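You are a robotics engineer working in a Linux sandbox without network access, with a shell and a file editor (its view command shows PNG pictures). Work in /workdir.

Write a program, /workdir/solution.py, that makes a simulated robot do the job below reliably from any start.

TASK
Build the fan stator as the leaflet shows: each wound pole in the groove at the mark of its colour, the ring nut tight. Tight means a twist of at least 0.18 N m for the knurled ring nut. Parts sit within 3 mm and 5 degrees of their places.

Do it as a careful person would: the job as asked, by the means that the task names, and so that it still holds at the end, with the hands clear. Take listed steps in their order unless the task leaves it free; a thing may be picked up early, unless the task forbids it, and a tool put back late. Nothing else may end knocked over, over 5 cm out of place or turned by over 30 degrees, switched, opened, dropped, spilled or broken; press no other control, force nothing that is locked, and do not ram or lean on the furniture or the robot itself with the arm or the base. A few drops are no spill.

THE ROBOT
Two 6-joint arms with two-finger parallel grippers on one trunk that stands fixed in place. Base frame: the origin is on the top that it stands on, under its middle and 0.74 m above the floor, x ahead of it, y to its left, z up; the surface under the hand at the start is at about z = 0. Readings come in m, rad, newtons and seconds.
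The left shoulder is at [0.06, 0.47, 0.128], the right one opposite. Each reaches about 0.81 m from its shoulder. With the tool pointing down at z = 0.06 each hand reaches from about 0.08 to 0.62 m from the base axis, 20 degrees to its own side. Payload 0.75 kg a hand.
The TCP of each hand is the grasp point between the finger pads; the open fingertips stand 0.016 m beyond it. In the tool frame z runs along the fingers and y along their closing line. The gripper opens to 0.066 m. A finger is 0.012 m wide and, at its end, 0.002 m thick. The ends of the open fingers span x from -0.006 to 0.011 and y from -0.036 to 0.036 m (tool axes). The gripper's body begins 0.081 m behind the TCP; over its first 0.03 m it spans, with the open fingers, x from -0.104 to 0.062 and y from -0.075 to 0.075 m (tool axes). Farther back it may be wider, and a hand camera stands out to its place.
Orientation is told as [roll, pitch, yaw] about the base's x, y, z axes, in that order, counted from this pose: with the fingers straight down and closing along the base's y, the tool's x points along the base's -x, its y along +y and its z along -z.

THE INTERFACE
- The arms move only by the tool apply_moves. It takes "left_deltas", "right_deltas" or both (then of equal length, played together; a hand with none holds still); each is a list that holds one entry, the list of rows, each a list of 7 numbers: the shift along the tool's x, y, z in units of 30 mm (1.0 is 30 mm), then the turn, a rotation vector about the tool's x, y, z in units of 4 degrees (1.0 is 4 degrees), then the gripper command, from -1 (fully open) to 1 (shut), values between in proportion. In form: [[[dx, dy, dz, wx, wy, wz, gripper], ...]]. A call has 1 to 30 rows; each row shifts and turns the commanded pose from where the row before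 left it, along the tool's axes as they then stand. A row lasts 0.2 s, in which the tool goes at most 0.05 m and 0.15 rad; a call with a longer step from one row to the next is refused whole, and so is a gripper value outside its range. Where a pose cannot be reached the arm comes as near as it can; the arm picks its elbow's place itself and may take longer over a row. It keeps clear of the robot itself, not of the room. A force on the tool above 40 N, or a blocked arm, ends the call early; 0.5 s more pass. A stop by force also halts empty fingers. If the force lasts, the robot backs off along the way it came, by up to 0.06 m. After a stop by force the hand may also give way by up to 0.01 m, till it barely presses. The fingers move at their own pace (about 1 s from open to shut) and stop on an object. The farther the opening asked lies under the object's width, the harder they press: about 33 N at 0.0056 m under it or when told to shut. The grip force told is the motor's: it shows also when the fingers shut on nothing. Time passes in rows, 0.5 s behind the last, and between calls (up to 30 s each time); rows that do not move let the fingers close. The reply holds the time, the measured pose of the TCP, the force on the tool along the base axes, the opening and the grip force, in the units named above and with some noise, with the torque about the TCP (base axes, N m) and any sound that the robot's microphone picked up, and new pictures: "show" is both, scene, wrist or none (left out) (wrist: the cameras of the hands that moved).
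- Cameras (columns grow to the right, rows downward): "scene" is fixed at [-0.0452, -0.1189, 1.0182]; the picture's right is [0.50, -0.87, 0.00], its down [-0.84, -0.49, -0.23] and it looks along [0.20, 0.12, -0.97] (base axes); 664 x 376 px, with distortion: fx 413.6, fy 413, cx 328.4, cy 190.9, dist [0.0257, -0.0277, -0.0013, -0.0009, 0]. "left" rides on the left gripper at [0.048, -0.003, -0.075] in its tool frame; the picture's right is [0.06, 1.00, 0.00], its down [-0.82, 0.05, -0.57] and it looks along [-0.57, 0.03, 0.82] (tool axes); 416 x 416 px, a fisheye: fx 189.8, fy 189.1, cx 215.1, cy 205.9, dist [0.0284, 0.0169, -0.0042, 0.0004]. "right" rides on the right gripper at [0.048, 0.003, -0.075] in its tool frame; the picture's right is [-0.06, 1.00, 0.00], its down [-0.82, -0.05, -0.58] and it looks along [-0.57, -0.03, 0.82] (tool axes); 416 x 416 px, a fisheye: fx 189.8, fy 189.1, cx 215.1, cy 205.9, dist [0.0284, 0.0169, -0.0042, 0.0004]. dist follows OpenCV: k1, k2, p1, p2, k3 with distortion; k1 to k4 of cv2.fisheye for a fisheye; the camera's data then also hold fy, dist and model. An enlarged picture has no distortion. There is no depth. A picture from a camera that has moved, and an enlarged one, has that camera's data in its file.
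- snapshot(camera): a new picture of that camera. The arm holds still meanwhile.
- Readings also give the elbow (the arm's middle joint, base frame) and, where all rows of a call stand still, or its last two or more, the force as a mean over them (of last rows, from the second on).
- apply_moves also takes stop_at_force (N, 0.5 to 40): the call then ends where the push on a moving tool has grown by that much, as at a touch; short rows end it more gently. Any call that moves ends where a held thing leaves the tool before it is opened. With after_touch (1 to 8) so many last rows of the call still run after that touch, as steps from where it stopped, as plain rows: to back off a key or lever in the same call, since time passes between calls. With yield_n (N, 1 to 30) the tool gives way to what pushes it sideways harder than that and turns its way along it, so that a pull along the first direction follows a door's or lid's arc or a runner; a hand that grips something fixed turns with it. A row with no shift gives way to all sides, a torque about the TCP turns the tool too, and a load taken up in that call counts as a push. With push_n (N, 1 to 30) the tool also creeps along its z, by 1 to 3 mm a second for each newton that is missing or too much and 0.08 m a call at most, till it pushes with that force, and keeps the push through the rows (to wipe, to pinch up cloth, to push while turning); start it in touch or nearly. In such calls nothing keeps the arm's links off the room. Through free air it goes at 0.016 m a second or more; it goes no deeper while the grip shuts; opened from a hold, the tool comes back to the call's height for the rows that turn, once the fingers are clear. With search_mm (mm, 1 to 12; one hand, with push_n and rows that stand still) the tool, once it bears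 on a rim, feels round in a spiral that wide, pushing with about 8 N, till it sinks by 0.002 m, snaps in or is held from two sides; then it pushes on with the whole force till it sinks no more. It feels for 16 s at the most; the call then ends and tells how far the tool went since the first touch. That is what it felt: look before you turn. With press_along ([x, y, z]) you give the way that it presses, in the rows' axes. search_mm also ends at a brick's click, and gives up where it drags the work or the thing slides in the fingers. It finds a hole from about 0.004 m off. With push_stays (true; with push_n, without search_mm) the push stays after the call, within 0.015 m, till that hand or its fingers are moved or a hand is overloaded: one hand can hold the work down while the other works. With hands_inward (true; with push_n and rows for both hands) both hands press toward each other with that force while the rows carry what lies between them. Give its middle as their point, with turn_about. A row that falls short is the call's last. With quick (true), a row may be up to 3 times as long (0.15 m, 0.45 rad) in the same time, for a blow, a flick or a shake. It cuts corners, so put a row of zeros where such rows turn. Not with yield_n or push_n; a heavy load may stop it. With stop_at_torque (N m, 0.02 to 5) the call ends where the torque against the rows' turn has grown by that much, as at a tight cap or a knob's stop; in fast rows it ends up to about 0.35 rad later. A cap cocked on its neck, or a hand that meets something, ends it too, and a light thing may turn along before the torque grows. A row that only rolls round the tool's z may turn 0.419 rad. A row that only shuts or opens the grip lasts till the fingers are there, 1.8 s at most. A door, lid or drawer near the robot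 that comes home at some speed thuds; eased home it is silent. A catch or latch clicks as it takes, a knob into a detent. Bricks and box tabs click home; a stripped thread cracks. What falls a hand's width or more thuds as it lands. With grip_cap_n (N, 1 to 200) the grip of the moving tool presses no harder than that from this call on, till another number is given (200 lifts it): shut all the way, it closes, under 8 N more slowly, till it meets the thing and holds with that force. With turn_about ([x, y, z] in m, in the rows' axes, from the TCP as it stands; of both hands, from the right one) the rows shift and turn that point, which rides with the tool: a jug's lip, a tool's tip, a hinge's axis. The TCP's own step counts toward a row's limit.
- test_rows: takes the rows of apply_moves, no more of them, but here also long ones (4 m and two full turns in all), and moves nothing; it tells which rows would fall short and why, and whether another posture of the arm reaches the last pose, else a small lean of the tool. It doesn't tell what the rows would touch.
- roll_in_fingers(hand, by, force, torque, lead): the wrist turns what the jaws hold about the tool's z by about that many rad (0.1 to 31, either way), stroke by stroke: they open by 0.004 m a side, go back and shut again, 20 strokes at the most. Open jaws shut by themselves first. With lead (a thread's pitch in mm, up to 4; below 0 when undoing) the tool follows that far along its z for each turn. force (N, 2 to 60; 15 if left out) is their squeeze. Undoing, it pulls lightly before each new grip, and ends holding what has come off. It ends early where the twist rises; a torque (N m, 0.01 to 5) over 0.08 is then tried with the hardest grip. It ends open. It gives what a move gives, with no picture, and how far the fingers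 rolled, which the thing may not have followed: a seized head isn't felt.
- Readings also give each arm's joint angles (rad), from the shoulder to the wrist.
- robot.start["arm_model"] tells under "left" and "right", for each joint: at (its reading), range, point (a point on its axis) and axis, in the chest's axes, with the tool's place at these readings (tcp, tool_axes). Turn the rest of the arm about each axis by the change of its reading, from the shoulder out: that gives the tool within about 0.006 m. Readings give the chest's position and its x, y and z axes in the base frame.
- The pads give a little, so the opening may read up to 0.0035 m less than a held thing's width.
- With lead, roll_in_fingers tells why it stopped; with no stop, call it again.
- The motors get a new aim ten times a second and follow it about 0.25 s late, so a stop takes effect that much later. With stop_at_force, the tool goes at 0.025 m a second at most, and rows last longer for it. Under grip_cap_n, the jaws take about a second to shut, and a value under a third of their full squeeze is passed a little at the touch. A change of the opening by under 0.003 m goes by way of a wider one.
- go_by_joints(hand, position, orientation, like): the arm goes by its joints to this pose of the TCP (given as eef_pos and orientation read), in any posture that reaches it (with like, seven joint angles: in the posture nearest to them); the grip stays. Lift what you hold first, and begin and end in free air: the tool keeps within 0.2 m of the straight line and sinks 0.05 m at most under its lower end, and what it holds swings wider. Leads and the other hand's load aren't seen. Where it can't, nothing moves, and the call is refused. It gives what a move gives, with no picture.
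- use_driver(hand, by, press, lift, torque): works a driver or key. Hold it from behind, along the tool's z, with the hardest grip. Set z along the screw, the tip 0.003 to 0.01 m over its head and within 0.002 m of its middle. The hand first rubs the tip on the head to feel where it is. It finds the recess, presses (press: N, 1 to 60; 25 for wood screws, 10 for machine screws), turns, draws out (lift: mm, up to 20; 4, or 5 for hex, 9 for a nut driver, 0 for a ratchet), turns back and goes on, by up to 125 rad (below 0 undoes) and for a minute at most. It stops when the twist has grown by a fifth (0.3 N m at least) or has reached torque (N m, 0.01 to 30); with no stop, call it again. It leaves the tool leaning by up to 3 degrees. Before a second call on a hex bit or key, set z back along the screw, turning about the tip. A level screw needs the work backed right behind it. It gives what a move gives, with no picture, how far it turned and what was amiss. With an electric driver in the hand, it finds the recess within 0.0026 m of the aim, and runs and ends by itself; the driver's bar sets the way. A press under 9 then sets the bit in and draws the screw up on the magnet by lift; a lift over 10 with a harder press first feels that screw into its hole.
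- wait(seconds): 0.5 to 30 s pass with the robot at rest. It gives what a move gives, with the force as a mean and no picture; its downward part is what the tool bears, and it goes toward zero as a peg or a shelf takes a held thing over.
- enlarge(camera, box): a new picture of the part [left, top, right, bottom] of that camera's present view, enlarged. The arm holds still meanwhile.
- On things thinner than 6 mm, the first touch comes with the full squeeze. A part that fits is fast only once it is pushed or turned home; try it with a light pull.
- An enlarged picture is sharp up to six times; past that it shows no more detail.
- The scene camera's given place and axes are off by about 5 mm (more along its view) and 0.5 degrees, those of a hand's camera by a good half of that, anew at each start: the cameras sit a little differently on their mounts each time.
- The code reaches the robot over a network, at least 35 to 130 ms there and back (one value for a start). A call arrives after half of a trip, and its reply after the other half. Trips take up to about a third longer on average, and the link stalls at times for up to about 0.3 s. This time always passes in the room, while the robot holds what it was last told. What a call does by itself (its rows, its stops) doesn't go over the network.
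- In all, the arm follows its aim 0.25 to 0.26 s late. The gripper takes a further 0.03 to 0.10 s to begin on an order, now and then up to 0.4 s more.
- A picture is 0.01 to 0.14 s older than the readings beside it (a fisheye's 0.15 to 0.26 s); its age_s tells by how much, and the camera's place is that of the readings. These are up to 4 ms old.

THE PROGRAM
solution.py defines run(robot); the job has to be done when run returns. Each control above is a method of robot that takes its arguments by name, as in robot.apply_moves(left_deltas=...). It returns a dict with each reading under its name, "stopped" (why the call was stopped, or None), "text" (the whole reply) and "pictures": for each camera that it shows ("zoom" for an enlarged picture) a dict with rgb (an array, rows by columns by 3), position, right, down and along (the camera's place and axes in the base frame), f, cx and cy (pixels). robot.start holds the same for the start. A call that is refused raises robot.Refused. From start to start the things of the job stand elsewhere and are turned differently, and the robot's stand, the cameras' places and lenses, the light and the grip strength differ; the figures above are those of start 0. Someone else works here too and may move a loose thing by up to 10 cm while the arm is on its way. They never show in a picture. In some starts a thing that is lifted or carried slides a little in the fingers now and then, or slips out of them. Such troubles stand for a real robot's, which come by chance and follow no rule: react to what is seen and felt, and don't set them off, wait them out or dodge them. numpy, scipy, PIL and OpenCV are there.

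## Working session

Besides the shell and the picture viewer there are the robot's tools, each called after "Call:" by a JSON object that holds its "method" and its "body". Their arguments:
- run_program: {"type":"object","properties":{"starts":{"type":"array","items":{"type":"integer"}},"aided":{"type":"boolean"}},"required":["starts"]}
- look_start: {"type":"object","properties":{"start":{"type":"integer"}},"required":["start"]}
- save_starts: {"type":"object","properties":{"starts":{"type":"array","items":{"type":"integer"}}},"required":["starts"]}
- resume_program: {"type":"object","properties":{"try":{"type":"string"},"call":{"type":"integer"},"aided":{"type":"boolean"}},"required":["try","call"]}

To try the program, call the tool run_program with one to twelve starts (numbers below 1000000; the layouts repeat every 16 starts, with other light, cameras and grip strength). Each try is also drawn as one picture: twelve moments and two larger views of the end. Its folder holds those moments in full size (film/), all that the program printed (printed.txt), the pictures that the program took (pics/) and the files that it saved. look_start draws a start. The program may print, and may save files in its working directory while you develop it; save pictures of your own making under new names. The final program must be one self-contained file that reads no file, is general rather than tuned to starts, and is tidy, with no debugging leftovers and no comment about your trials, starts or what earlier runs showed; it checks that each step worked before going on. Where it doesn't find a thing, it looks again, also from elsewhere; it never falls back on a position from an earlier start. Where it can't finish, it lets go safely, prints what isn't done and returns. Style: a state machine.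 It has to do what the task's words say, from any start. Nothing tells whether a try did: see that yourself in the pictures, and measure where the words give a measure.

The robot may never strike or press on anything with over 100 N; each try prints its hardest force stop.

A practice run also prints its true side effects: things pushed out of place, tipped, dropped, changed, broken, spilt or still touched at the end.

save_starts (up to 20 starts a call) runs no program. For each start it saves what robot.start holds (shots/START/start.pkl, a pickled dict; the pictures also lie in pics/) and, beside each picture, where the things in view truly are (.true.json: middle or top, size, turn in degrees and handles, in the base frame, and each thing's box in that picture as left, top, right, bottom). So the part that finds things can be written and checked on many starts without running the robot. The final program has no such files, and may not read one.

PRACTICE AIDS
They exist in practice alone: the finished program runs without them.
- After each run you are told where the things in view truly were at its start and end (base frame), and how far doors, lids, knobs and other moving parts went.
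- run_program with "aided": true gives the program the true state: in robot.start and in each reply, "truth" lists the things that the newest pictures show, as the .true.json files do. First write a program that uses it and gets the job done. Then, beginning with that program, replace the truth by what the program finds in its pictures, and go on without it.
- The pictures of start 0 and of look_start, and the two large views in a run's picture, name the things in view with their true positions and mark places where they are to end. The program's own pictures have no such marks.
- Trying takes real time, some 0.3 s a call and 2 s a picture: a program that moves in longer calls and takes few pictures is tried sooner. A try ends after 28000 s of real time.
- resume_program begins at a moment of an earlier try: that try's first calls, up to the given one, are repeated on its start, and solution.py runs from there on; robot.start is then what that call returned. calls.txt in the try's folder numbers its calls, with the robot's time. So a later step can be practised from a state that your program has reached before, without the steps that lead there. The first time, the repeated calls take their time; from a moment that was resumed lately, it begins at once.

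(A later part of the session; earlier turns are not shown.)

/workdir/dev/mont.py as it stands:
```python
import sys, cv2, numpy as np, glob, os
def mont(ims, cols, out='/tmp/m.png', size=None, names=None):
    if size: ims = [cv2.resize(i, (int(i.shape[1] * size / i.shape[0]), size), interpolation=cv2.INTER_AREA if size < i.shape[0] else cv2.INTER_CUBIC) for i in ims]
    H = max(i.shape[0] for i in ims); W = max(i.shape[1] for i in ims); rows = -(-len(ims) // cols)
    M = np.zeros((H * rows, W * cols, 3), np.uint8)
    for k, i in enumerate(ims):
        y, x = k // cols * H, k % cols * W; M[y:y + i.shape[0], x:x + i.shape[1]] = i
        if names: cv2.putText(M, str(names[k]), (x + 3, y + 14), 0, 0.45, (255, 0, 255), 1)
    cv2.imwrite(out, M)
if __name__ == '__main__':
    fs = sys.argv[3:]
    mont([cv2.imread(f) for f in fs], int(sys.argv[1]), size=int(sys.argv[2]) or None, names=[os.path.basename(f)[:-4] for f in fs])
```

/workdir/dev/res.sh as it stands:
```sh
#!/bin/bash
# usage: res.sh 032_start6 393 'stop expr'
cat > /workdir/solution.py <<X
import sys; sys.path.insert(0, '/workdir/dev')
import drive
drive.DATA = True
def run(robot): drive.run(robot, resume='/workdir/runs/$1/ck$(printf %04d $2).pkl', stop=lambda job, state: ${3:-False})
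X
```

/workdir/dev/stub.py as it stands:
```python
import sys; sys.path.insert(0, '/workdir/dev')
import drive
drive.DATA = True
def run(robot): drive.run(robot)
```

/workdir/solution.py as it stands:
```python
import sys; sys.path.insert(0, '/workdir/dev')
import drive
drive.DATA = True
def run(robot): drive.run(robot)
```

Call:
{"method": "run_program", "body": {"starts": [23,17,24,26,27,28,31,18], "aided": true}}

```text
start 23: the program ran to its end; ended at 1107 s after 686 calls; force stops 0; side effects: none; picture: runs/035_start23/film.png
truly, at the start (base frame, m): red wound pole middle [0.314, 0.228, 0.031], turned 169.0 degrees; yellow wound pole middle [0.161, 0.328, 0.012], turned -121.0 degrees; blue wound pole middle [0.214, -0.23, 0.031], turned 108.0 degrees; red wound pole middle [0.21, 0.21, 0.031], turned -70.0 degrees; yellow wound pole middle [0.229, -0.398, 0.019], turned 167.0 degrees; blue wound pole middle [0.273, 0.35, 0.026], turned -114.0 degrees; red wound pole middle [0.058, -0.092, 0.023], turned -122.0 degrees; yellow wound pole middle [0.272, 0.166, 0.031], turned 141.0 degrees; blue wound pole middle [0.098, 0.213, 0.023], turned -35.0 degrees; connection ring middle [0.321, -0.186, 0.013], turned 40.0 degrees; knurled ring nut middle [0.311, -0.269, 0.015], turned -87.0 degrees; stator hub stand middle [0.27, -0.01, 0.034], turned -90.0 degrees; stator leaflet middle [0.491, -0.005, 0.133], turned -90.0 degrees; ring board middle [0.276, -0.255, 0.004], turned -87.0 degrees; pole board middle [0.269, 0.233, 0.004], turned -97.0 degrees
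truly, at the end (base frame, m): red wound pole middle [0.29, 0.024, 0.041], turned 60.0 degrees; yellow wound pole middle [0.307, -0.023, 0.041], turned -20.0 degrees; blue wound pole middle [0.263, -0.049, 0.041], turned -99.0 degrees; red wound pole middle [0.23, -0.009, 0.041], turned 178.0 degrees; yellow wound pole middle [0.239, -0.036, 0.041], turned -140.0 degrees; blue wound pole middle [0.307, 0.004, 0.041], turned 20.0 degrees; red wound pole middle [0.29, -0.044, 0.041], turned -59.0 degrees; yellow wound pole middle [0.263, 0.029, 0.041], turned 100.0 degrees; blue wound pole middle [0.24, 0.015, 0.041], turned 140.0 degrees; connection ring middle [0.27, -0.01, 0.048], turned -111.0 degrees; knurled ring nut middle [0.27, -0.01, 0.059], turned -174.0 degrees; ring board middle [0.276, -0.255, 0.004], turned -87.0 degrees; pole board middle [0.269, 0.233, 0.004], turned -97.0 degrees; flux tin middle [0.59, -0.59, 0.018], turned -78.0 degrees; varnish tin middle [0.64, 0.52, 0.06], turned -78.0 degrees; grease tin middle [0.66, -0.51, 0.03], turned -78.0 degrees
The stator is built and the ring nut is tight.

start 17: the program ran to its end; ended at 965 s after 650 calls; force stops 0; side effects: none; picture: runs/035_start17/film.png
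truly, at the start (base frame, m): red wound pole middle [0.338, 0.292, 0.025], turned -178.0 degrees; yellow wound pole middle [0.186, 0.365, 0.031], turned -89.0 degrees; blue wound pole middle [0.091, -0.156, 0.023], turned 48.0 degrees; red wound pole middle [0.142, 0.129, 0.019], turned -19.0 degrees; yellow wound pole middle [0.164, -0.342, 0.023], turned 75.0 degrees; blue wound pole middle [0.361, 0.4, 0.023], turned 140.0 degrees; red wound pole middle [0.138, -0.043, 0.012], turned 15.0 degrees; yellow wound pole middle [0.316, 0.222, 0.031], turned 80.0 degrees; blue wound pole middle [0.222, 0.262, 0.031], turned 109.0 degrees; connection ring middle [0.278, -0.14, 0.013], turned -7.0 degrees; knurled ring nut middle [0.276, -0.207, 0.015], turned -166.0 degrees; stator leaflet middle [0.474, 0.031, 0.133], turned -83.0 degrees; stator hub stand middle [0.22, 0.04, 0.034], turned -90.0 degrees; ring board middle [0.22, -0.175, 0.004], turned -90.0 degrees; pole board middle [0.233, 0.266, 0.004], turned -91.0 degrees
truly, at the end (base frame, m): red wound pole middle [0.24, 0.074, 0.041], turned 60.0 degrees; yellow wound pole middle [0.189, 0.014, 0.041], turned -140.0 degrees; blue wound pole middle [0.19, 0.066, 0.041], turned 139.0 degrees; red wound pole middle [0.18, 0.04, 0.041], turned 180.0 degrees; yellow wound pole middle [0.258, 0.026, 0.041], turned -20.0 degrees; blue wound pole middle [0.213, 0.0, 0.041], turned -100.0 degrees; red wound pole middle [0.24, 0.005, 0.041], turned -58.0 degrees; yellow wound pole middle [0.213, 0.079, 0.041], turned 100.0 degrees; blue wound pole middle [0.257, 0.053, 0.041], turned 18.0 degrees; connection ring middle [0.22, 0.04, 0.048], turned 51.0 degrees; knurled ring nut middle [0.22, 0.04, 0.059], turned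 90.0 degrees; pole board middle [0.233, 0.266, 0.004], turned -91.0 degrees; flux tin middle [0.54, -0.54, 0.018], turned -78.0 degrees; grease tin middle [0.61, -0.46, 0.03], turned -78.0 degrees; varnish tin middle [0.59, 0.57, 0.06], turned -78.0 degrees; ring board middle [0.22, -0.175, 0.004], turned -90.0 degrees
The stator is built and the ring nut is tight.

start 24: the program ran to its end; ended at 891 s after 609 calls; force stops 0; side effects: none; picture: runs/035_start24/film.png
truly, at the start (base frame, m): red wound pole middle [0.272, 0.265, 0.031], turned -175.0 degrees; yellow wound pole middle [-0.016, 0.282, 0.023], turned 72.0 degrees; blue wound pole middle [0.153, -0.16, 0.031], turned 34.0 degrees; red wound pole middle [0.112, 0.193, 0.019], turned -56.0 degrees; yellow wound pole middle [0.219, -0.313, 0.023], turned -30.0 degrees; blue wound pole middle [0.23, 0.353, 0.031], turned 77.0 degrees; red wound pole middle [0.203, -0.072, 0.031], turned -9.0 degrees; yellow wound pole middle [0.262, 0.167, 0.031], turned 105.0 degrees; blue wound pole middle [0.209, 0.253, 0.031], turned -90.0 degrees; connection ring middle [0.275, -0.107, 0.013], turned 1.0 degrees; knurled ring nut middle [0.263, -0.175, 0.015], turned 13.0 degrees; stator leaflet middle [0.469, 0.048, 0.133], turned -97.0 degrees; ring board middle [0.231, -0.158, 0.004], turned -88.0 degrees; stator hub stand middle [0.22, 0.04, 0.034], turned -90.0 degrees; pole board middle [0.228, 0.258, 0.004], turned -81.0 degrees; grease tin middle [0.61, -0.46, 0.03], turned -78.0 degrees
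truly, at the end (base frame, m): red wound pole middle [0.24, 0.063, 0.041], turned 61.0 degrees; yellow wound pole middle [0.213, 0.068, 0.041], turned 102.0 degrees; blue wound pole middle [0.19, 0.054, 0.041], turned 139.0 degrees; red wound pole middle [0.182, 0.029, 0.041], turned 180.0 degrees; yellow wound pole middle [0.258, 0.016, 0.041], turned -19.0 degrees; blue wound pole middle [0.258, 0.043, 0.041], turned 22.0 degrees; red wound pole middle [0.241, -0.005, 0.041], turned -59.0 degrees; yellow wound pole middle [0.191, 0.004, 0.041], turned -141.0 degrees; blue wound pole middle [0.214, -0.01, 0.041], turned -100.0 degrees; connection ring middle [0.221, 0.029, 0.048], turned -59.0 degrees; knurled ring nut middle [0.221, 0.029, 0.059], turned -173.0 degrees; pole board middle [0.228, 0.258, 0.004], turned -81.0 degrees; flux tin middle [0.54, -0.54, 0.018], turned -78.0 degrees; varnish tin middle [0.59, 0.57, 0.06], turned -78.0 degrees; grease tin middle [0.61, -0.46, 0.03], turned -78.0 degrees; ring board middle [0.231, -0.158, 0.004], turned -88.0 degrees
The ring nut is upside down.
An arm was held up: stopped in row 5 (right hand): the held thing left the tool; the commanded pose is now the measured one
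The ring nut has slipped out of the fingers.
An arm was held up: stopped in row 5 (right hand): the held thing left the tool; the commanded pose is now the measured one
The ring nut has slipped out of the fingers.
An arm was held up: stopped in row 6 (left hand): the held thing left the tool; the commanded pose is now the measured one
The ring nut has slipped out of the fingers.
The stator is built and the ring nut is tight.

start 26: the program ran to its end; ended at 1009 s after 651 calls; force stops 0; side effects: none; picture: runs/035_start26/film.png
truly, at the start (base frame, m): red wound pole middle [0.276, 0.279, 0.031], turned 162.0 degrees; yellow wound pole middle [0.222, 0.386, 0.031], turned -58.0 degrees; blue wound pole middle [0.113, -0.138, 0.023], turned -97.0 degrees; red wound pole middle [0.194, 0.23, 0.031], turned 82.0 degrees; yellow wound pole middle [0.223, -0.134, 0.031], turned -71.0 degrees; blue wound pole middle [0.411, 0.377, 0.023], turned -102.0 degrees; red wound pole middle [0.165, 0.065, 0.023], turned -87.0 degrees; yellow wound pole middle [0.243, 0.208, 0.031], turned 92.0 degrees; blue wound pole middle [0.221, 0.289, 0.031], turned 175.0 degrees; connection ring middle [0.261, -0.058, 0.013], turned 83.0 degrees; knurled ring nut middle [0.328, -0.176, 0.015], turned -175.0 degrees; ring board middle [0.282, -0.13, 0.004], turned -95.0 degrees; stator leaflet middle [0.51, 0.088, 0.133], turned -87.0 degrees; pole board middle [0.26, 0.285, 0.004], turned -96.0 degrees; stator hub stand middle [0.27, 0.09, 0.034], turned -90.0 degrees
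truly, at the end (base frame, m): red wound pole middle [0.29, 0.055, 0.041], turned -60.0 degrees; yellow wound pole middle [0.263, 0.129, 0.041], turned 99.0 degrees; blue wound pole middle [0.263, 0.051, 0.041], turned -100.0 degrees; red wound pole middle [0.231, 0.09, 0.041], turned 180.0 degrees; yellow wound pole middle [0.239, 0.065, 0.041], turned -142.0 degrees; blue wound pole middle [0.307, 0.103, 0.041], turned 20.0 degrees; red wound pole middle [0.29, 0.125, 0.041], turned 60.0 degrees; yellow wound pole middle [0.308, 0.076, 0.041], turned -20.0 degrees; blue wound pole middle [0.24, 0.116, 0.041], turned 140.0 degrees; connection ring middle [0.269, 0.09, 0.048], turned 81.0 degrees; knurled ring nut middle [0.27, 0.09, 0.059], turned -60.0 degrees; pole board middle [0.26, 0.285, 0.004], turned -96.0 degrees; flux tin middle [0.59, -0.49, 0.018], turned -78.0 degrees; ring board middle [0.282, -0.13, 0.004], turned -95.0 degrees; grease tin middle [0.66, -0.41, 0.03], turned -78.0 degrees; stator hub stand middle [0.27, 0.09, 0.034], turned -90.0 degrees
The stator is built and the ring nut is tight.

start 27: the program ran to its end; ended at 862 s after 570 calls; force stops 0; side effects: none; picture: runs/035_start27/film.png
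truly, at the start (base frame, m): red wound pole middle [0.303, 0.258, 0.031], turned -78.0 degrees; yellow wound pole middle [0.149, 0.341, 0.031], turned -2.0 degrees; blue wound pole middle [0.162, -0.176, 0.031], turned -174.0 degrees; red wound pole middle [0.22, 0.136, 0.013], turned -131.0 degrees; yellow wound pole middle [0.004, -0.178, 0.023], turned 112.0 degrees; blue wound pole middle [0.268, 0.332, 0.031], turned -172.0 degrees; red wound pole middle [0.04, -0.109, 0.023], turned 63.0 degrees; yellow wound pole middle [0.275, 0.175, 0.031], turned 56.0 degrees; blue wound pole middle [0.222, 0.277, 0.031], turned 1.0 degrees; connection ring middle [0.285, -0.118, 0.013], turned 73.0 degrees; knurled ring nut middle [0.219, -0.331, 0.007], turned 90.0 degrees; stator leaflet middle [0.443, 0.02, 0.133], turned -91.0 degrees; stator hub stand middle [0.22, 0.04, 0.034], turned -90.0 degrees; ring board middle [0.226, -0.165, 0.004], turned -89.0 degrees; pole board middle [0.23, 0.262, 0.004], turned -84.0 degrees; grease tin middle [0.61, -0.46, 0.03], turned -78.0 degrees
truly, at the end (base frame, m): red wound pole middle [0.24, 0.074, 0.041], turned 60.0 degrees; yellow wound pole middle [0.257, 0.026, 0.041], turned -20.0 degrees; blue wound pole middle [0.19, 0.066, 0.041], turned 140.0 degrees; red wound pole middle [0.24, 0.005, 0.041], turned -60.0 degrees; yellow wound pole middle [0.189, 0.014, 0.041], turned -140.0 degrees; blue wound pole middle [0.213, 0.001, 0.041], turned -100.0 degrees; red wound pole middle [0.181, 0.04, 0.041], turned 180.0 degrees; yellow wound pole middle [0.213, 0.079, 0.041], turned 100.0 degrees; blue wound pole middle [0.257, 0.053, 0.041], turned 19.0 degrees; connection ring middle [0.22, 0.039, 0.048], turned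 73.0 degrees; knurled ring nut middle [0.22, 0.04, 0.059], turned -113.0 degrees; pole board middle [0.23, 0.262, 0.004], turned -84.0 degrees; flux tin middle [0.54, -0.54, 0.018], turned -78.0 degrees; varnish tin middle [0.59, 0.57, 0.06], turned -78.0 degrees; grease tin middle [0.61, -0.46, 0.03], turned -78.0 degrees; ring board middle [0.226, -0.165, 0.004], turned -89.0 degrees
The stator is built and the ring nut is tight.

start 28: the program ran to its end; ended at 1074 s after 746 calls; force stops 0; side effects: none; picture: runs/035_start28/film.png
truly, at the start (base frame, m): red wound pole middle [0.292, 0.216, 0.031], turned -49.0 degrees; yellow wound pole middle [0.048, 0.176, 0.023], turned 39.0 degrees; blue wound pole middle [0.224, -0.191, 0.031], turned -162.0 degrees; red wound pole middle [0.138, 0.149, 0.023], turned -125.0 degrees; yellow wound pole middle [0.361, -0.352, 0.023], turned 131.0 degrees; blue wound pole middle [0.331, 0.29, 0.031], turned -31.0 degrees; red wound pole middle [0.111, -0.111, 0.023], turned -30.0 degrees; yellow wound pole middle [0.289, 0.106, 0.031], turned 76.0 degrees; blue wound pole middle [0.129, 0.214, 0.023], turned 0.0 degrees; connection ring middle [0.33, -0.148, 0.013], turned -65.0 degrees; knurled ring nut middle [0.314, -0.234, 0.015], turned 130.0 degrees; stator leaflet middle [0.526, 0.008, 0.133], turned -101.0 degrees; stator hub stand middle [0.27, -0.01, 0.034], turned -90.0 degrees; pole board middle [0.27, 0.205, 0.004], turned -90.0 degrees; ring board middle [0.271, -0.207, 0.004], turned -88.0 degrees
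truly, at the end (base frame, m): red wound pole middle [0.289, 0.024, 0.041], turned 60.0 degrees; yellow wound pole middle [0.24, -0.036, 0.041], turned -139.0 degrees; blue wound pole middle [0.24, 0.016, 0.041], turned 139.0 degrees; red wound pole middle [0.231, -0.01, 0.041], turned -179.0 degrees; yellow wound pole middle [0.307, -0.024, 0.041], turned -20.0 degrees; blue wound pole middle [0.307, 0.004, 0.041], turned 21.0 degrees; red wound pole middle [0.29, -0.044, 0.041], turned -60.0 degrees; yellow wound pole middle [0.264, 0.029, 0.041], turned 100.0 degrees; blue wound pole middle [0.263, -0.049, 0.041], turned -100.0 degrees; connection ring middle [0.27, -0.01, 0.048], turned 83.0 degrees; knurled ring nut middle [0.27, -0.01, 0.059], turned -83.0 degrees; pole board middle [0.27, 0.205, 0.004], turned -90.0 degrees; ring board middle [0.271, -0.207, 0.004], turned -88.0 degrees; flux tin middle [0.59, -0.59, 0.018], turned -78.0 degrees; varnish tin middle [0.64, 0.52, 0.06], turned -78.0 degrees; grease tin middle [0.66, -0.51, 0.03], turned -78.0 degrees
The stator is built and the ring nut is tight.

start 31: the program ran to its end; ended at 998 s after 674 calls; force stops 0; side effects: none; picture: runs/035_start31/film.png
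truly, at the start (base frame, m): red wound pole middle [0.359, 0.193, 0.026], turned -172.0 degrees; yellow wound pole middle [0.302, 0.311, 0.031], turned -88.0 degrees; blue wound pole middle [0.13, -0.217, 0.023], turned -26.0 degrees; red wound pole middle [0.223, 0.145, 0.031], turned -15.0 degrees; yellow wound pole middle [0.197, -0.247, 0.031], turned -79.0 degrees; blue wound pole middle [0.476, 0.28, 0.023], turned -43.0 degrees; red wound pole middle [0.191, -0.131, 0.031], turned -70.0 degrees; yellow wound pole middle [0.291, 0.117, 0.031], turned 31.0 degrees; blue wound pole middle [0.227, 0.273, 0.031], turned 18.0 degrees; connection ring middle [0.33, -0.184, 0.013], turned 55.0 degrees; knurled ring nut middle [0.323, -0.304, 0.015], turned 168.0 degrees; stator leaflet middle [0.538, -0.014, 0.133], turned -98.0 degrees; stator hub stand middle [0.27, -0.01, 0.034], turned -90.0 degrees; ring board middle [0.277, -0.21, 0.004], turned -87.0 degrees; pole board middle [0.264, 0.221, 0.004], turned -111.0 degrees
truly, at the end (base frame, m): red wound pole middle [0.29, 0.024, 0.041], turned 58.0 degrees; yellow wound pole middle [0.307, -0.024, 0.041], turned -20.0 degrees; blue wound pole middle [0.24, 0.016, 0.041], turned 139.0 degrees; red wound pole middle [0.231, -0.01, 0.041], turned 180.0 degrees; yellow wound pole middle [0.263, 0.028, 0.041], turned 100.0 degrees; blue wound pole middle [0.263, -0.049, 0.041], turned -100.0 degrees; red wound pole middle [0.29, -0.045, 0.041], turned -59.0 degrees; yellow wound pole middle [0.24, -0.036, 0.041], turned -138.0 degrees; blue wound pole middle [0.308, 0.003, 0.041], turned 20.0 degrees; connection ring middle [0.27, -0.011, 0.048], turned 145.0 degrees; knurled ring nut middle [0.27, -0.01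, 0.059], turned -75.0 degrees; ring board middle [0.277, -0.21, 0.004], turned -87.0 degrees; pole board middle [0.264, 0.221, 0.004], turned -111.0 degrees; varnish tin middle [0.64, 0.52, 0.06], turned -78.0 degrees; flux tin middle [0.59, -0.59, 0.018], turned -78.0 degrees; grease tin middle [0.66, -0.51, 0.03], turned -78.0 degrees
The stator is built and the ring nut is tight.

start 18: the program ran to its end; ended at 493 s after 323 calls; force stops 0; side effects: none; picture: runs/035_start18/film.png
truly, at the start (base frame, m): red wound pole middle [0.207, 0.312, 0.031], turned -87.0 degrees; yellow wound pole middle [0.032, 0.337, 0.023], turned 40.0 degrees; blue wound pole middle [0.123, -0.154, 0.023], turned 100.0 degrees; red wound pole middle [0.101, 0.198, 0.019], turned -116.0 degrees; yellow wound pole middle [0.172, -0.257, 0.031], turned 168.0 degrees; blue wound pole middle [0.308, 0.418, 0.023], turned 78.0 degrees; red wound pole middle [0.069, 0.103, 0.023], turned -116.0 degrees; yellow wound pole middle [0.248, 0.25, 0.031], turned -83.0 degrees; blue wound pole middle [0.1, 0.277, 0.023], turned -162.0 degrees; connection ring middle [0.259, -0.184, 0.013], turned -85.0 degrees; knurled ring nut middle [0.255, -0.254, 0.015], turned -100.0 degrees; stator leaflet middle [0.481, 0.055, 0.133], turned -86.0 degrees; pole board middle [0.22, 0.255, 0.004], turned -90.0 degrees; flux tin middle [0.54, -0.54, 0.018], turned -78.0 degrees; stator hub stand middle [0.22, 0.04, 0.034], turned -90.0 degrees; grease tin middle [0.61, -0.46, 0.03], turned -78.0 degrees
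truly, at the end (base frame, m): red wound pole middle [0.24, 0.005, 0.041], turned -60.0 degrees; yellow wound pole middle [0.11, 0.25, 0.012], turned -27.0 degrees; blue wound pole middle [0.123, -0.154, 0.023], turned 100.0 degrees; red wound pole middle [0.24, 0.074, 0.041], turned 60.0 degrees; yellow wound pole middle [0.19, 0.014, 0.041], turned -140.0 degrees; blue wound pole middle [0.308, 0.418, 0.023], turned 78.0 degrees; red wound pole middle [0.181, 0.039, 0.041], turned -179.0 degrees; yellow wound pole middle [0.214, 0.079, 0.041], turned 100.0 degrees; blue wound pole middle [0.099, 0.279, 0.023], turned -159.0 degrees; connection ring middle [0.259, -0.184, 0.013], turned -85.0 degrees; knurled ring nut middle [0.255, -0.254, 0.015], turned -100.0 degrees; pole board middle [0.22, 0.255, 0.004], turned -90.0 degrees; flux tin middle [0.54, -0.54, 0.018], turned -78.0 degrees; ring board middle [0.226, -0.2, 0.004], turned -100.0 degrees; varnish tin middle [0.59, 0.57, 0.06], turned -78.0 degrees; grease tin middle [0.61, -0.46, 0.03], turned -78.0 degrees
An arm was held up: stopped in row 18 (left hand): the held thing left the tool; the commanded pose is now the measured one
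The yellow pole has slipped out of the fingers.
Not done, because the hub stand is no longer to be found. Still to fit: yellow pole, blue pole, blue pole, blue pole, connection ring, ring nut - the nut is not tight.
```

```bash
cd /workdir
tail -62 runs/035_start18/log.txt | cut -c1-170
```

```text
[263 t418]   load yellow pole True [0.53 0.55 0.52] [259.4 27.5 101.0] up [-0.00 0.00 1.00] true-err [2 4 -0] tilt 1 hold [48.0 0.2 36.0] [0.49 -0.00 -0.87] 
[263 t418] STATE align real 487
[265 t420]   track hub True 0.41 [222.1 43.6 -0.0]
[265 t420]   MISFIT 1.0 38.8 0.1 [1.4 0.1] [0.1 -0.1 0.1]
[266 t420]   load yellow pole True [0.54 0.51 0.49] [260.6 29.5 79.5] up [0.00 0.01 1.00] true-err [2 3 1] tilt 1 hold [48.1 0.2 36.0] [0.49 -0.00 -0.87] 
[266 t420]   MISFIT 1.0 38.8 0.1 [1.4 0.1] [0.1 -0.1 0.1]
[266 t420] STATE lower real 491
[268 t426]   play left {'push_n': 3.5} [] tool [268.7 27.1 65.4] op 0.0112 T 0.07
[270 t427]   track hub True 0.36 [222.4 43.6 -0.1]
[270 t427]   MISFIT 0.8 11.3 0.3 [1.2 0.1] [-0.2 0.1 0.2]
[271 t427]   load yellow pole True [0.21 0.48 0.54 0.49] [260.2 30.0 51.9] up [0.02 0.01 1.00] true-err [2 4 -0] tilt 3 hold [48.9 0.2 35.9] [0.47 -0.00 -0.88] 
[271 t427]   MISFIT 0.5 11.0 0.9 [0.8 0.1] [-0.2 -0.8 0.1]
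[272 t432]   play left {'push_n': 5} [] tool [269.5 26.3 63.6] op 0.0112 T 0.03
[274 t432]   track hub True 0.38 [222.2 43.8 0.0]
[274 t432]   MISFIT 1.9 8.7 1.6 [2.1 -0.9] [-0.8 -1.4 -0.0]
[275 t432]   load yellow pole True [0.30 0.41 0.53 0.35] [260.4 29.5 51.0] up [-0.05 0.00 1.00] true-err [2 3 1] tilt 3 hold [48.5 0.2 35.6] [0.54 -0.00 -0.84] 
[275 t432]   MISFIT 0.3 11.1 3.1 [0.3 -0.3] [-0.4 3.0 -0.7]
[276 t437]   play left {'push_n': 6} [] tool [270.5 25.5 61.5] op 0.0112 T 0.01
[278 t438]   track hub True 0.36 [222.2 43.6 0.0]
[278 t438]   MISFIT 1.7 8.7 2.4 [2.0 -0.5] [-0.6 2.2 -0.5]
[279 t438]   load yellow pole True [0.21 0.31 0.57 0.26] [260.8 29.1 49.1] up [-0.10 0.00 1.00] true-err [2 4 0] tilt 6 hold [48.7 0.2 36.0] [0.59 -0.00 -0.81] 
[279 t438]   MISFIT 0.5 10.0 5.8 [-0.0 -0.2] [-0.3 5.7 -1.0]
[280 t442]   play left {'push_n': 7} [] tool [272.4 24.9 59.0] op 0.0112 T 0.0
[282 t443]   track hub True 0.36 [222.3 43.8 0.0]
[282 t443]   MISFIT 1.9 7.0 5.1 [2.3 -0.3] [-0.8 4.9 -1.0]
[283 t443]   load yellow pole True [0.16 0.10 0.40 0.49] [261.3 29.3 47.6] up [-0.18 0.00 0.98] true-err [2 4 1] tilt 10 hold [49.4 0.1 35.8] [0.66 -0.01 -0.75] 
[283 t443]   MISFIT 1.3 10.1 10.4 [-0.9 0.0] [-0.4 10.3 -0.9]
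[284 t446] STATE align real 521
[286 t448]   track hub True 0.43 [222.2 43.8 -0.1]
[286 t448]   MISFIT 1.0 36.4 0.2 [-0.6 0.1] [0.0 0.1 -0.2]
[287 t448]   load yellow pole True [0.33 0.53 0.47] [259.1 29.4 76.7] up [0.03 -0.01 1.00] true-err [1 3 1] tilt 2 hold [49.2 0.2 35.9] [0.64 -0.00 -0.77] 
[287 t448]   MISFIT 1.0 35.6 1.9 [0.5 -1.0] [-1.0 -1.5 0.6]
[287 t448] STATE lower real 525
[289 t454]   play left {'push_n': 3.5} [] tool [269.2 26.3 67.1] op 0.0112 T 0.06
[291 t455]   track hub False 0.34 [222.2 43.8 -0.1]
[292 t455]   sight hub left False 0.34
[292 t455]   MISFIT 0.7 12.8 0.4 [0.9 -0.4] [-0.2 0.2 0.3]
[292 t455] STATE put_aside real 531
[294 t458]   load yellow pole True [0.33 0.48 0.53] [259.1 29.4 95.3] up [-0.03 0.01 1.00] true-err [2 4 0] tilt 1 hold [49.3 0.2 36.0] [0.66 -0.00 -0.75] 
[294 t458] STATE set_down real 534
[294 t458]   route left 3 cpu 0.3
[295 t463]   play left {} ['stopped in row 18 (left hand): the held thing left the tool; the commanded pose is now the measured one'] tool [61.0 164.2 100.5] op 0.0 T 0.0
[296 t464] PRINT An arm was held up: stopped in row 18 (left hand): the held thing left the tool; the commanded pose is now the measured one
[296 t464] STATE recover real 537
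[296 t464] STATE put_aside real 537
[296 t464] STATE lose real 537
[296 t464] PRINT The yellow pole has slipped out of the fingers.
[301 t468]   examine left yellow pole OK 0.88 [112 244 31] ('up', [0.38 -0.92 0.10], 'low', [16.6]) true-err [2 -6 19] tilt 90 cpu 0.7
[302 t468]   examine left yellow pole no 0.00 [-131 98 27]  true-err [-241 -152 15] tilt 90 cpu 0.1
[302 t468] STATE choose real 544
[302 t468] STATE refind_hub real 544
[304 t473]   sight hub left False 0.20
[306 t473]   sight hub left False 0.17
[309 t477]   sight hub scene [216.2 49.0 3.8] 0.58
[311 t482]   sight hub left False 0.14
[313 t482]   sight hub left False 0.16
[315 t485]   sight hub left False 0.14
[317 t485]   sight hub left False 0.16
[319 t487]   sight hub left False 0.14
[321 t487]   sight hub left False 0.15
[323 t493] PRINT Not done, because the hub stand is no longer to be found. Still to fit: yellow pole, blue pole, blue pole, blue pole, connection ring, ring nut - the nut
[323 t493] END real 566
```

```bash
cd /workdir && awk '/PLAN.*ring nut/{f=1} f' runs/035_start24/log.txt | grep -v "route\|close_in" | cut -c1-200 | head -105
```

```text
[398 t592]   PLAN ('0.6', 'right', 'ring nut', [264 -182 15], 'up', [-0.0 -0.0 1.0], 'z', [0.0 0.0 -1.0], 'y', [-1 1 0], [-3 -2 4], 'op 42', 'seat') cpu 0.1
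[398 t592] STATE approach real 665
[400 t596]   examine right ring nut OK 0.73 [263 -182 15] ('up', [-0.00 -0.00 1.00], 'low', [8.5]) true-err [-0 -7 0] tilt 0 cpu 1.7
[401 t596] STATE grasp real 671
[403 t599]   track ring nut True 0.65 [262.3 -181.8 14.7] up [-0.01 -0.01 1.00] true-err [-1 -7 -0] tilt 0
[407 t605]   play right {'grip_cap_n': 200} [] tool [258.5 -184.4 12.7] op 0.0266 T -0.02
[409 t608]   load ring nut True [0.67 0.62 0.68] [261.0 -183.0 73.6] up [-0.00 0.00 1.00] true-err [0 -7 1] tilt 0 hold [-3.3 -2.8 3.7] [-0.01 -0.01 -1.00] 
[409 t608] STATE carry real 678
[411 t614]   track hub True 0.54 [224.9 34.5 -0.1]
[411 t614]   MISFIT 0.9 74.7 0.3 [-0.6 0.6] [-0.0 0.3 0.4]
[412 t614]   load ring nut True [0.61 0.63 0.69] [225.6 33.8 134.2] up [-0.02 0.00 1.00] true-err [6 -5 0] tilt 1 hold [-3.2 -3.0 3.6] [0.01 -0.02 -1.00] 
[412 t614] STATE align real 686
[414 t617]   track hub True 0.59 [224.5 34.7 -0.4]
[414 t617]   MISFIT 0.8 28.0 0.2 [-0.7 -0.3] [0.2 -0.0 0.3]
[415 t617]   load ring nut True [0.72 0.77 0.68] [225.2 35.0 87.1] up [-0.00 0.00 1.00] true-err [5 -5 1] tilt 0 hold [-3.2 -3.0 3.6] [0.00 -0.02 -1.00] 
[415 t617]   MISFIT 0.8 28.0 0.2 [-0.7 -0.3] [0.2 -0.1 0.3]
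[415 t617] STATE lower real 690
[417 t621]   play right {'push_n': 3.5} [] tool [228.0 38.2 67.7] op 0.0266 T 0.0
[419 t622]   track hub True 0.53 [224.7 34.7 0.1]
[419 t622]   MISFIT 0.8 11.0 0.5 [-0.7 -0.4] [-0.4 -0.3 -0.1]
[420 t622]   load ring nut True [0.60 0.67 0.64] [225.2 34.8 71.2] up [-0.01 0.01 1.00] true-err [5 -5 1] tilt 0 hold [-3.1 -3.1 3.1] [0.01 -0.03 -1.00] 
[420 t622]   MISFIT 0.8 11.6 0.6 [-0.8 -0.2] [0.5 0.1 -0.6]
[420 t622] STATE start_nut real 698
[421 t624]   play right {'grip_cap_n': 12} [] tool [228.0 38.2 67.8] op 0.0269 T -0.01
[422 t628]   play right {'push_n': 3} [] tool [224.0 39.6 63.4] op 0.0272 T 0.03
[424 t630] STATE screw real 709
[426 t633]   track hub True 0.40 [224.9 34.1 0.1]
[427 t633]   height ring nut 10.0 0.63 true-err [5 -5 2] tilt 0
[430 t638]   play right {'grip_cap_n': 10} [] tool [229.7 39.7 67.3] op 0.0269 T -0.05
[431 t640]   play right {'stop_at_torque': 0.12} ['stopped in row 7 (right hand): the torque grew by the amount asked; the commanded pose is now the measured one'] tool [241.4 28.6 66.9] op 0.0173 T 0
[432 t641] STATE tighten real 722
[433 t643]   play right {'grip_cap_n': 200} [] tool [242.7 28.4 66.8] op 0.0147 T 0.02
[434 t643] STATE screw real 724
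[437 t646]   track hub True 0.45 [222.2 33.6 0.1]
[438 t646]   height ring nut 3.4 0.31 true-err [3 -7 -6] tilt 0
[441 t651]   play right {'grip_cap_n': 10} [] tool [226.0 35.5 61.1] op 0.0269 T 0.03
[441 t651] STATE lift_off real 733
[441 t651] PRINT The ring nut is upside down.
[442 t652]   play right {'grip_cap_n': 200} [] tool [226.0 35.5 61.1] op 0.0266 T 0.0
[442 t652] STATE put_aside real 734
[444 t653]   load ring nut True [0.09 0.63 0.52] [225.2 34.6 70.1] up [0.00 0.01 -1.00] true-err [5 -5 1] tilt 0 hold [0.8 -0.8 8.0] [0.01 -0.01 1.00] 
[444 t653] STATE set_down real 739
[445 t655]   play right {} ['stopped in row 5 (right hand): the held thing left the tool; the commanded pose is now the measured one'] tool [238.4 -13.4 111.0] op 0.0 T -0.05
[446 t656] PRINT An arm was held up: stopped in row 5 (right hand): the held thing left the tool; the commanded pose is now the measured one
[446 t656] STATE recover real 743
[446 t656] STATE put_aside real 743
[446 t656] STATE lose real 743
[446 t656] PRINT The ring nut has slipped out of the fingers.
[450 t659]   examine right ring nut no 0.08 [205 8 13] ('up', [-0.47 -0.19 0.86], 'low', [0.4]) true-err [-16 -21 -56] tilt 0 cpu 1.5
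[451 t659]   examine right ring nut no 0.12 [214 7 57] ('up', [0.28 0.84 0.47], 'low', [42.5]) true-err [-7 -22 -12] tilt 0 cpu 1.9
[452 t659]   examine right ring nut no 0.00 [235 48 10] ('up', [0.00 0.00 1.00], 'low', [4.0]) true-err [14 19 -59] tilt 0 cpu 0.3
[453 t659]   examine right ring nut no 0.22 [237 37 50] ('up', [0.69 0.72 0.07], 'low', [36.6]) true-err [16 8 -19] tilt 0 cpu 1.8
[454 t659]   examine right ring nut no 0.00 [208 59 4] ('up', [0.00 0.00 1.00], 'low', [-2.2]) true-err [-13 30 -65] tilt 0 cpu 0.4
[457 t667]   examine right ring nut no 0.00 [220 38 10] ('up', [0.00 0.00 1.00], 'low', [4.0]) true-err [-1 9 -59] tilt 0 cpu 0.3
[458 t667]   examine right ring nut no 0.31 [226 23 52] ('up', [0.32 -0.37 0.87], 'low', [39.9]) true-err [5 -6 -17] tilt 0 cpu 1.4
[461 t671]   examine right ring nut no 0.00 [224 21 10] ('up', [0.00 0.00 1.00], 'low', [4.0]) true-err [3 -8 -59] tilt 0 cpu 0.3
[462 t671]   examine right ring nut OK 0.35 [225 22 62] ('up', [0.00 0.00 1.00], 'low', [55.3]) true-err [4 -7 -7] tilt 0 cpu 1.3
[462 t671] STATE choose real 772
[462 t671]   PLAN ('0.2', 'right', 'ring nut', [225 22 62], 'up', [0.0 0.0 1.0], 'z', [0.0 0.0 -1.0], 'y', [-1 -0 0], [1 -3 4], 'op 42', 'seat') cpu 0.4
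[462 t671] STATE approach real 773
[464 t678]   examine right ring nut OK 0.73 [226 22 70] ('up', [0.00 -0.01 1.00], 'low', [63.5]) true-err [5 -7 1] tilt 0 cpu 1.7
[466 t678]   examine right ring nut no 0.35 [263 -1 9] ('up', [-0.76 -0.64 0.14], 'low', [-5.3]) true-err [42 -30 -60] tilt 0 cpu 1.4
[467 t678]   examine right ring nut no 0.00 [203 41 8] ('up', [0.00 -0.00 1.00], 'low', [1.7]) true-err [-18 12 -61] tilt 0 cpu 0.4
[467 t678] STATE grasp real 785
[469 t684]   track ring nut True 0.66 [225.9 22.3 69.9] up [0.02 -0.01 1.00] true-err [5 -7 1] tilt 0
[471 t687]   play right {'grip_cap_n': 200} [] tool [226.2 19.8 67.4] op 0.0269 T -0.05
[472 t689]   play right {} ['stopped in row 5 (right hand): the held thing left the tool; the commanded pose is now the measured one'] tool [224.5 20.7 84.4] op 0.0 T 0.0
[473 t689] PRINT An arm was held up: stopped in row 5 (right hand): the held thing left the tool; the commanded pose is now the measured one
[473 t689] STATE recover real 791
[473 t689] STATE put_aside real 791
[473 t689] STATE lose real 791
[473 t689] PRINT The ring nut has slipped out of the fingers.
[476 t693]   MISFIT 11.0 27.2 1.5 [-8.6 -6.8] [-1.5 0.3 -53.3]
[476 t693] STATE check_seat real 793
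[477 t693]   track hub False 0.20 [222.2 33.6 0.1]
[478 t693]   sight hub right False 0.15
[480 t698]   track hub False 0.18 [222.2 33.6 0.1]
[481 t698]   sight hub right False 0.20
[483 t700]   track hub False 0.24 [222.2 33.6 0.1]
[484 t700]   sight hub right False 0.18
[485 t700]   examine right ring nut OK 0.36 [228 25 88] ('up', [0.47 0.15 0.87], 'low', [75.8]) true-err [7 -4 19] tilt 0 cpu 1.7
[487 t700]   examine right red pole no 0.59 [250 -17 19] ('up', [-0.05 0.01 1.00], 'low', [-4.9]) true-err [9 -12 -22] tilt 0 cpu 0.8
[488 t700]   examine right ring nut no 0.04 [263 11 17] ('up', [0.00 0.00 1.00], 'low', [10.8]) true-err [42 -18 -52] tilt 0 cpu 1.5
[488 t700] STATE choose real 812
[488 t700]   PLAN ('0.4', 'left', 'ring nut', [228 25 88], 'up', [0.5 0.2 0.9], 'z', [0.0 0.0 -1.0], 'y', [0 1 0], [-3 0 4], 'op 42', 'seat') cpu 0.2
[488 t700] STATE approach real 812
[491 t713]   examine left ring nut OK 0.70 [224 24 71] ('up', [-0.01 -0.00 1.00], 'low', [63.9]) true-err [3 -5 2] tilt 0 cpu 1.9
[493 t713]   examine left red pole no 0.53 [269 -11 27] ('up', [0.90 0.28 0.34], 'low', [2.1]) true-err [28 -6 -14] tilt 0 cpu 1.1
[494 t713]   examine left blue pole OK 0.82 [220 -14 39] ('up', [0.00 0.03 1.00], 'low', [16.1]) true-err [6 -4 -2] tilt 0 cpu 0.7
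[495 t713]   examine left ring nut no 0.01 [221 7 17] ('up', [-0.68 -0.72 0.10], 'low', [3.4]) true-err [-0 -22 -52] tilt 0 cpu 1.5
[495 t713] STATE choose real 832
[495 t713]   PLAN ('0.0', 'left', 'ring nut', [224 24 71], 'up', [-0.0 -0.0 1.0], 'z', [0.0 0.0 -1.0], 'y', [1 -1 0], [2 3 4], 'op 42', 'seat') cpu 0.3
[495 t713] STATE approach real 832
[497 t724]   examine left ring nut OK 0.70 [226 23 70] ('up', [-0.00 0.00 1.00], 'low', [63.1]) true-err [5 -6 1] tilt 0 cpu 1.9
[499 t724]   examine left yellow pole no 0.78 [264 7 33] ('up', [-0.01 0.04 1.00], 'low', [9.9]) true-err [6 -9 -8] tilt 0 cpu 0.9
[500 t724]   examine left ring nut no 0.13 [261 -17 19] ('up', [0.69 0.71 0.14], 'low', [5.2]) true-err [40 -46 -50] tilt 0 cpu 1.5
[501 t724]   examine left ring nut no 0.00 [207 37 11] ('up', [0.00 0.00 1.00], 'low', [4.0]) true-err [-14 8 -58] tilt 0 cpu 0.3
[502 t724]   examine left ring nut no 0.04 [188 -29 -8] ('up', [0.00 0.00 1.00], 'low', [-14.3]) true-err [-33 -58 -77] tilt 0 cpu 1.5
[502 t724] STATE grasp real 849
[504 t732]   track ring nut True 0.62 [225.8 23.6 69.6] up [0.02 0.00 1.00] true-err [5 -5 1] tilt 0
[506 t736]   play left {'grip_cap_n': 200} [] tool [227.9 26.4 66.1] op 0.0269 T 0.01
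[507 t737]   play left {} ['stopped in row 6 (left hand): the held thing left the tool; the commanded pose is now the measured one'] tool [227.1 25.3 92.6] op 0.0 T -0.04
[508 t738] PRINT An arm was held up: stopped in row 6 (left hand): the held thing left the tool; the commanded pose is now the measured one
[508 t738] STATE recover real 856
[508 t738] STATE put_aside real 856
```

```bash
cd /workdir && sed -n 424,434p runs/035_start24/calls.txt | cut -c1-420; ls runs/035_start18/pics | tail -22 | tr '\n' ' '; cd dev; python mont.py 4 416 ../runs/035_start18/z291_hub.jpg $(ls ../runs/035_start18/pics/*zoom*.png | tail -9 | sed -n '1p;4p;6p') 
```

```text
424 629.9 s apply_moves
425 633.3 s apply_moves
426 633.4 s enlarge
427 633.7 s enlarge
428 635.2 s apply_moves
429 636.4 s apply_moves
430 638.0 s apply_moves
431 640.5 s apply_moves
432 641.3 s go_by_joints
433 642.6 s apply_moves
434 643.3 s go_by_joints
347_zoom.json 347_zoom.png 348_zoom.json 348_zoom.png 350_zoom.json 350_zoom.png 351_zoom.json 351_zoom.png 352_zoom.json 352_zoom.png 354_zoom.json 354_zoom.png 355_zoom.json 355_zoom.png 356_zoom.json 356_zoom.png 358_zoom.json 358_zoom.png 359_zoom.json 359_zoom.png 360_zoom.json 360_zoom.png 
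```

View /tmp/m.png

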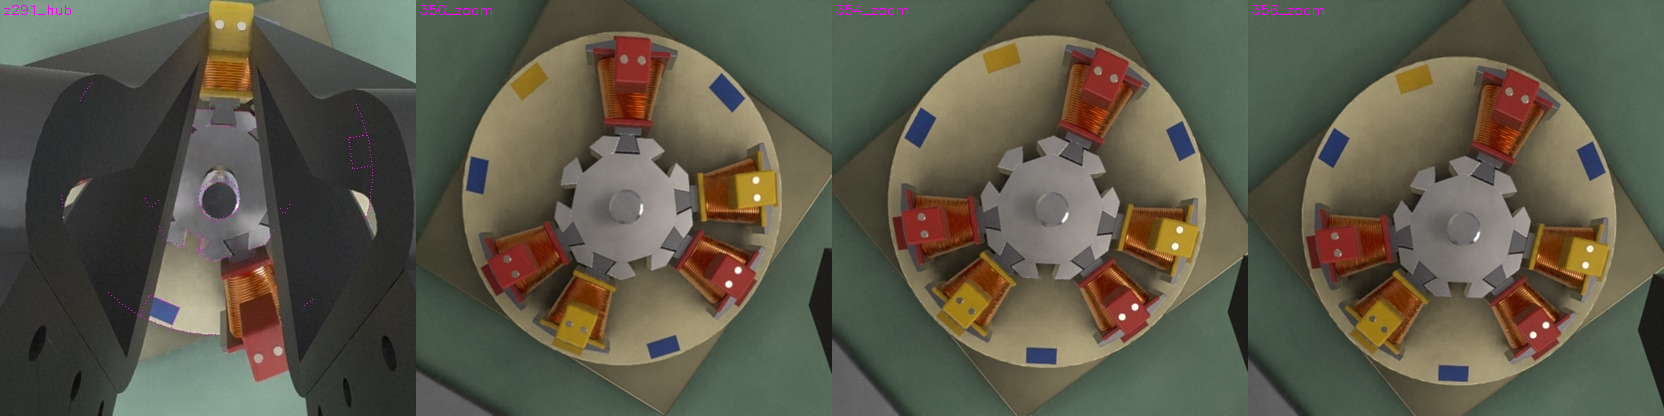

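```bash
cd /workdir && cat > dev/st_ins.py <<'E'
import sys,glob,re,collections
S=collections.defaultdict(list)
for f in sorted(sum((glob.glob('/workdir/runs/%s_*/log.txt'%p) for p in sys.argv[1:]),[])):
    cur=None
    for l in open(f):
        if 'PLAN (' in l:
            m=re.search(r"'(left|right)', '(\w+ \w+)'.*'z', \[(.*?)\], 'y', \[(.*?)\], \[(.*?)\], 'op",l); plan=m.groups() if 'pole' in m.group(2) else None; cur=None
        if 'STATE lower' in l and plan:
            if cur is None: cur=[]; S[(plan[2].replace('-0.0','0.0'),plan[4].split()[2])].append(cur)
            cur.append('')
        if cur and 'push_n' in l and 'play' in l: cur[-1]+='s' if 'search' in l else 'p'
        if cur and 'STATE release' in l: cur[-1]+='!'; cur=None
        if cur and 'STATE put_aside' in l: cur[-1]+='X'; cur=None
for k,v in sorted(S.items()): print(k,len(v),dict(collections.Counter('|'.join(c) for c in v).most_common()))
E
python dev/st_ins.py 032 035; python - <<'E'
import pickle,numpy as np
np.set_printoptions(precision=1,suppress=True,linewidth=200)
E
grep -n "stop_at_torque" runs/035_start{23,17,26,27,28,31}/log.txt | cut -d' ' -f1,4,7- | sed 's/runs.035_//; s/log.txt//; s/the commanded pose.*one.//' | cut -c1-150 | head -30
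```

```text
('-0.3 0.0 -1.0', '34') 12 {'p!': 7, 'pp!': 2, 'ppp!': 2, 'ps|pp!': 1}
('0.0 0.0 -1.0', '32') 103 {'p!': 61, 'pp!': 18, 'ps!': 5, 'ppp!': 4, 'ps|p!': 4, 'pppp|p!': 2, 'pppp!': 2, 'pspp|p!': 1, 'ps|pp!': 1, 'ps|ps|p!': 1, 'ppp|ppp|p!': 1, 'ppp|p!': 1, 'p|p!': 1, 'ps|ps|pp!': 1}
('0.3 0.0 -1.0', '34') 7 {'p!': 4, 'pp!': 1, 'ppp|ppp|pppX': 1, 'ppp|p|ps|pppX': 1}
('0.5 0.0 -0.9', '35') 1 {'pppp|pX': 1}
start23/:583:[618  {'stop_at_torque': 0.12} [] tool [269.8 -6.5 60.8] op 0.0273 T 0.01
start23/:589:[626  {'stop_at_torque': 0.12} [] tool [269.6 -5.6 60.6] op 0.0276 T 0.03
start23/:595:[634  {'stop_at_torque': 0.12} [] tool [269.8 -7.5 57.2] op 0.027 T 0.02
start23/:601:[641  {'stop_at_torque': 0.12} [] tool [269.7 -6.0 60.3] op 0.027 T 0.05
start23/:607:[648  {'stop_at_torque': 0.12} [] tool [268.2 -12.9 57.7] op 0.0272 T 0.05
start23/:608:[649  {'stop_at_torque': 0.12} [] tool [265.3 -7.6 58.1] op 0.027 T 0.06
start23/:614:[658  {'stop_at_torque': 0.12} ['stopped in row 26 (right hand): the torque grew by the amount asked; ] tool [269.9 -15.2 54.1] op 0.0272
start17/:580:[584  {'stop_at_torque': 0.12} [] tool [219.9 44.0 63.0] op 0.0274 T 0.02
start17/:586:[590  {'stop_at_torque': 0.12} [] tool [219.8 44.0 61.8] op 0.0274 T 0.03
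start17/:592:[598  {'stop_at_torque': 0.12} [] tool [220.0 44.1 60.4] op 0.0272 T 0.06
start17/:598:[605  {'stop_at_torque': 0.12} [] tool [219.9 42.9 55.9] op 0.0272 T 0.03
start17/:604:[613  {'stop_at_torque': 0.12} [] tool [218.6 37.7 57.3] op 0.0272 T 0.01
start17/:605:[614  {'stop_at_torque': 0.12} [] tool [217.1 42.3 57.0] op 0.0272 T 0.01
start17/:611:[620  {'stop_at_torque': 0.12} ['stopped in row 15 (right hand): the torque grew by the amount asked; ] tool [224.1 39.0 56.4] op 0.0272 
start26/:746:[540  {'stop_at_torque': 0.12} ['head pan, tilt: [0.187, 1.028]'] tool [276.3 86.8 65.3] op 0.027 T 0.03
start26/:755:[547  {'stop_at_torque': 0.12} ['head pan, tilt: [0.187, 1.028]'] tool [276.1 86.6 59.9] op 0.027 T 0.03
start26/:764:[554  {'stop_at_torque': 0.12} ['head pan, tilt: [0.187, 1.028]'] tool [277.3 85.9 59.4] op 0.027 T 0.01
start26/:774:[562  {'stop_at_torque': 0.12} ['head pan, tilt: [0.187, 1.028]'] tool [276.3 86.9 61.0] op 0.0274 T 0.03
start26/:783:[569  {'stop_at_torque': 0.12} ['head pan, tilt: [0.187, 1.028]'] tool [274.7 91.8 56.3] op 0.027 T 0.03
start26/:784:[570  {'stop_at_torque': 0.12} ['head pan, tilt: [0.187, 1.028]'] tool [278.0 89.1 55.9] op 0.027 T 0.04
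start26/:793:[577  {'stop_at_torque': 0.12} ['head pan, tilt: [0.187, 1.028]', 'stopped in row 21 (left hand): the torque grew by the amount asked; ] 
start26/:834:[617  {'stop_at_torque': 0.12} ['head pan, tilt: [0.187, 1.028]', 'stopped in row 3 (left hand): the torque grew by the amount asked; ] t
start27/:500:[499  {'stop_at_torque': 0.12} [] tool [215.6 44.7 65.1] op 0.0269 T 0.03
start27/:506:[507  {'stop_at_torque': 0.12} [] tool [215.3 45.2 59.9] op 0.0269 T 0.04
start27/:512:[515  {'stop_at_torque': 0.12} [] tool [215.3 44.4 61.5] op 0.0269 T 0.03
start27/:518:[523  {'stop_at_torque': 0.12} [] tool [215.5 44.8 60.2] op 0.0276 T 0.05
start27/:524:[532  {'stop_at_torque': 0.12} [] tool [213.9 37.2 57.1] op 0.0269 T 0.07
start27/:525:[533  {'stop_at_torque': 0.12} [] tool [212.1 42.6 57.1] op 0.0269 T 0.01
start27/:531:[541  {'stop_at_torque': 0.12} ['stopped in row 14 (right hand): the torque grew by the amount asked; ] tool [216.9 40.4 53.3] op 0.0273 
start28/:663:[665  {'stop_at_torque': 0.12} [] tool [270.2 -4.6 61.4] op 0.0271 T 0.06
```

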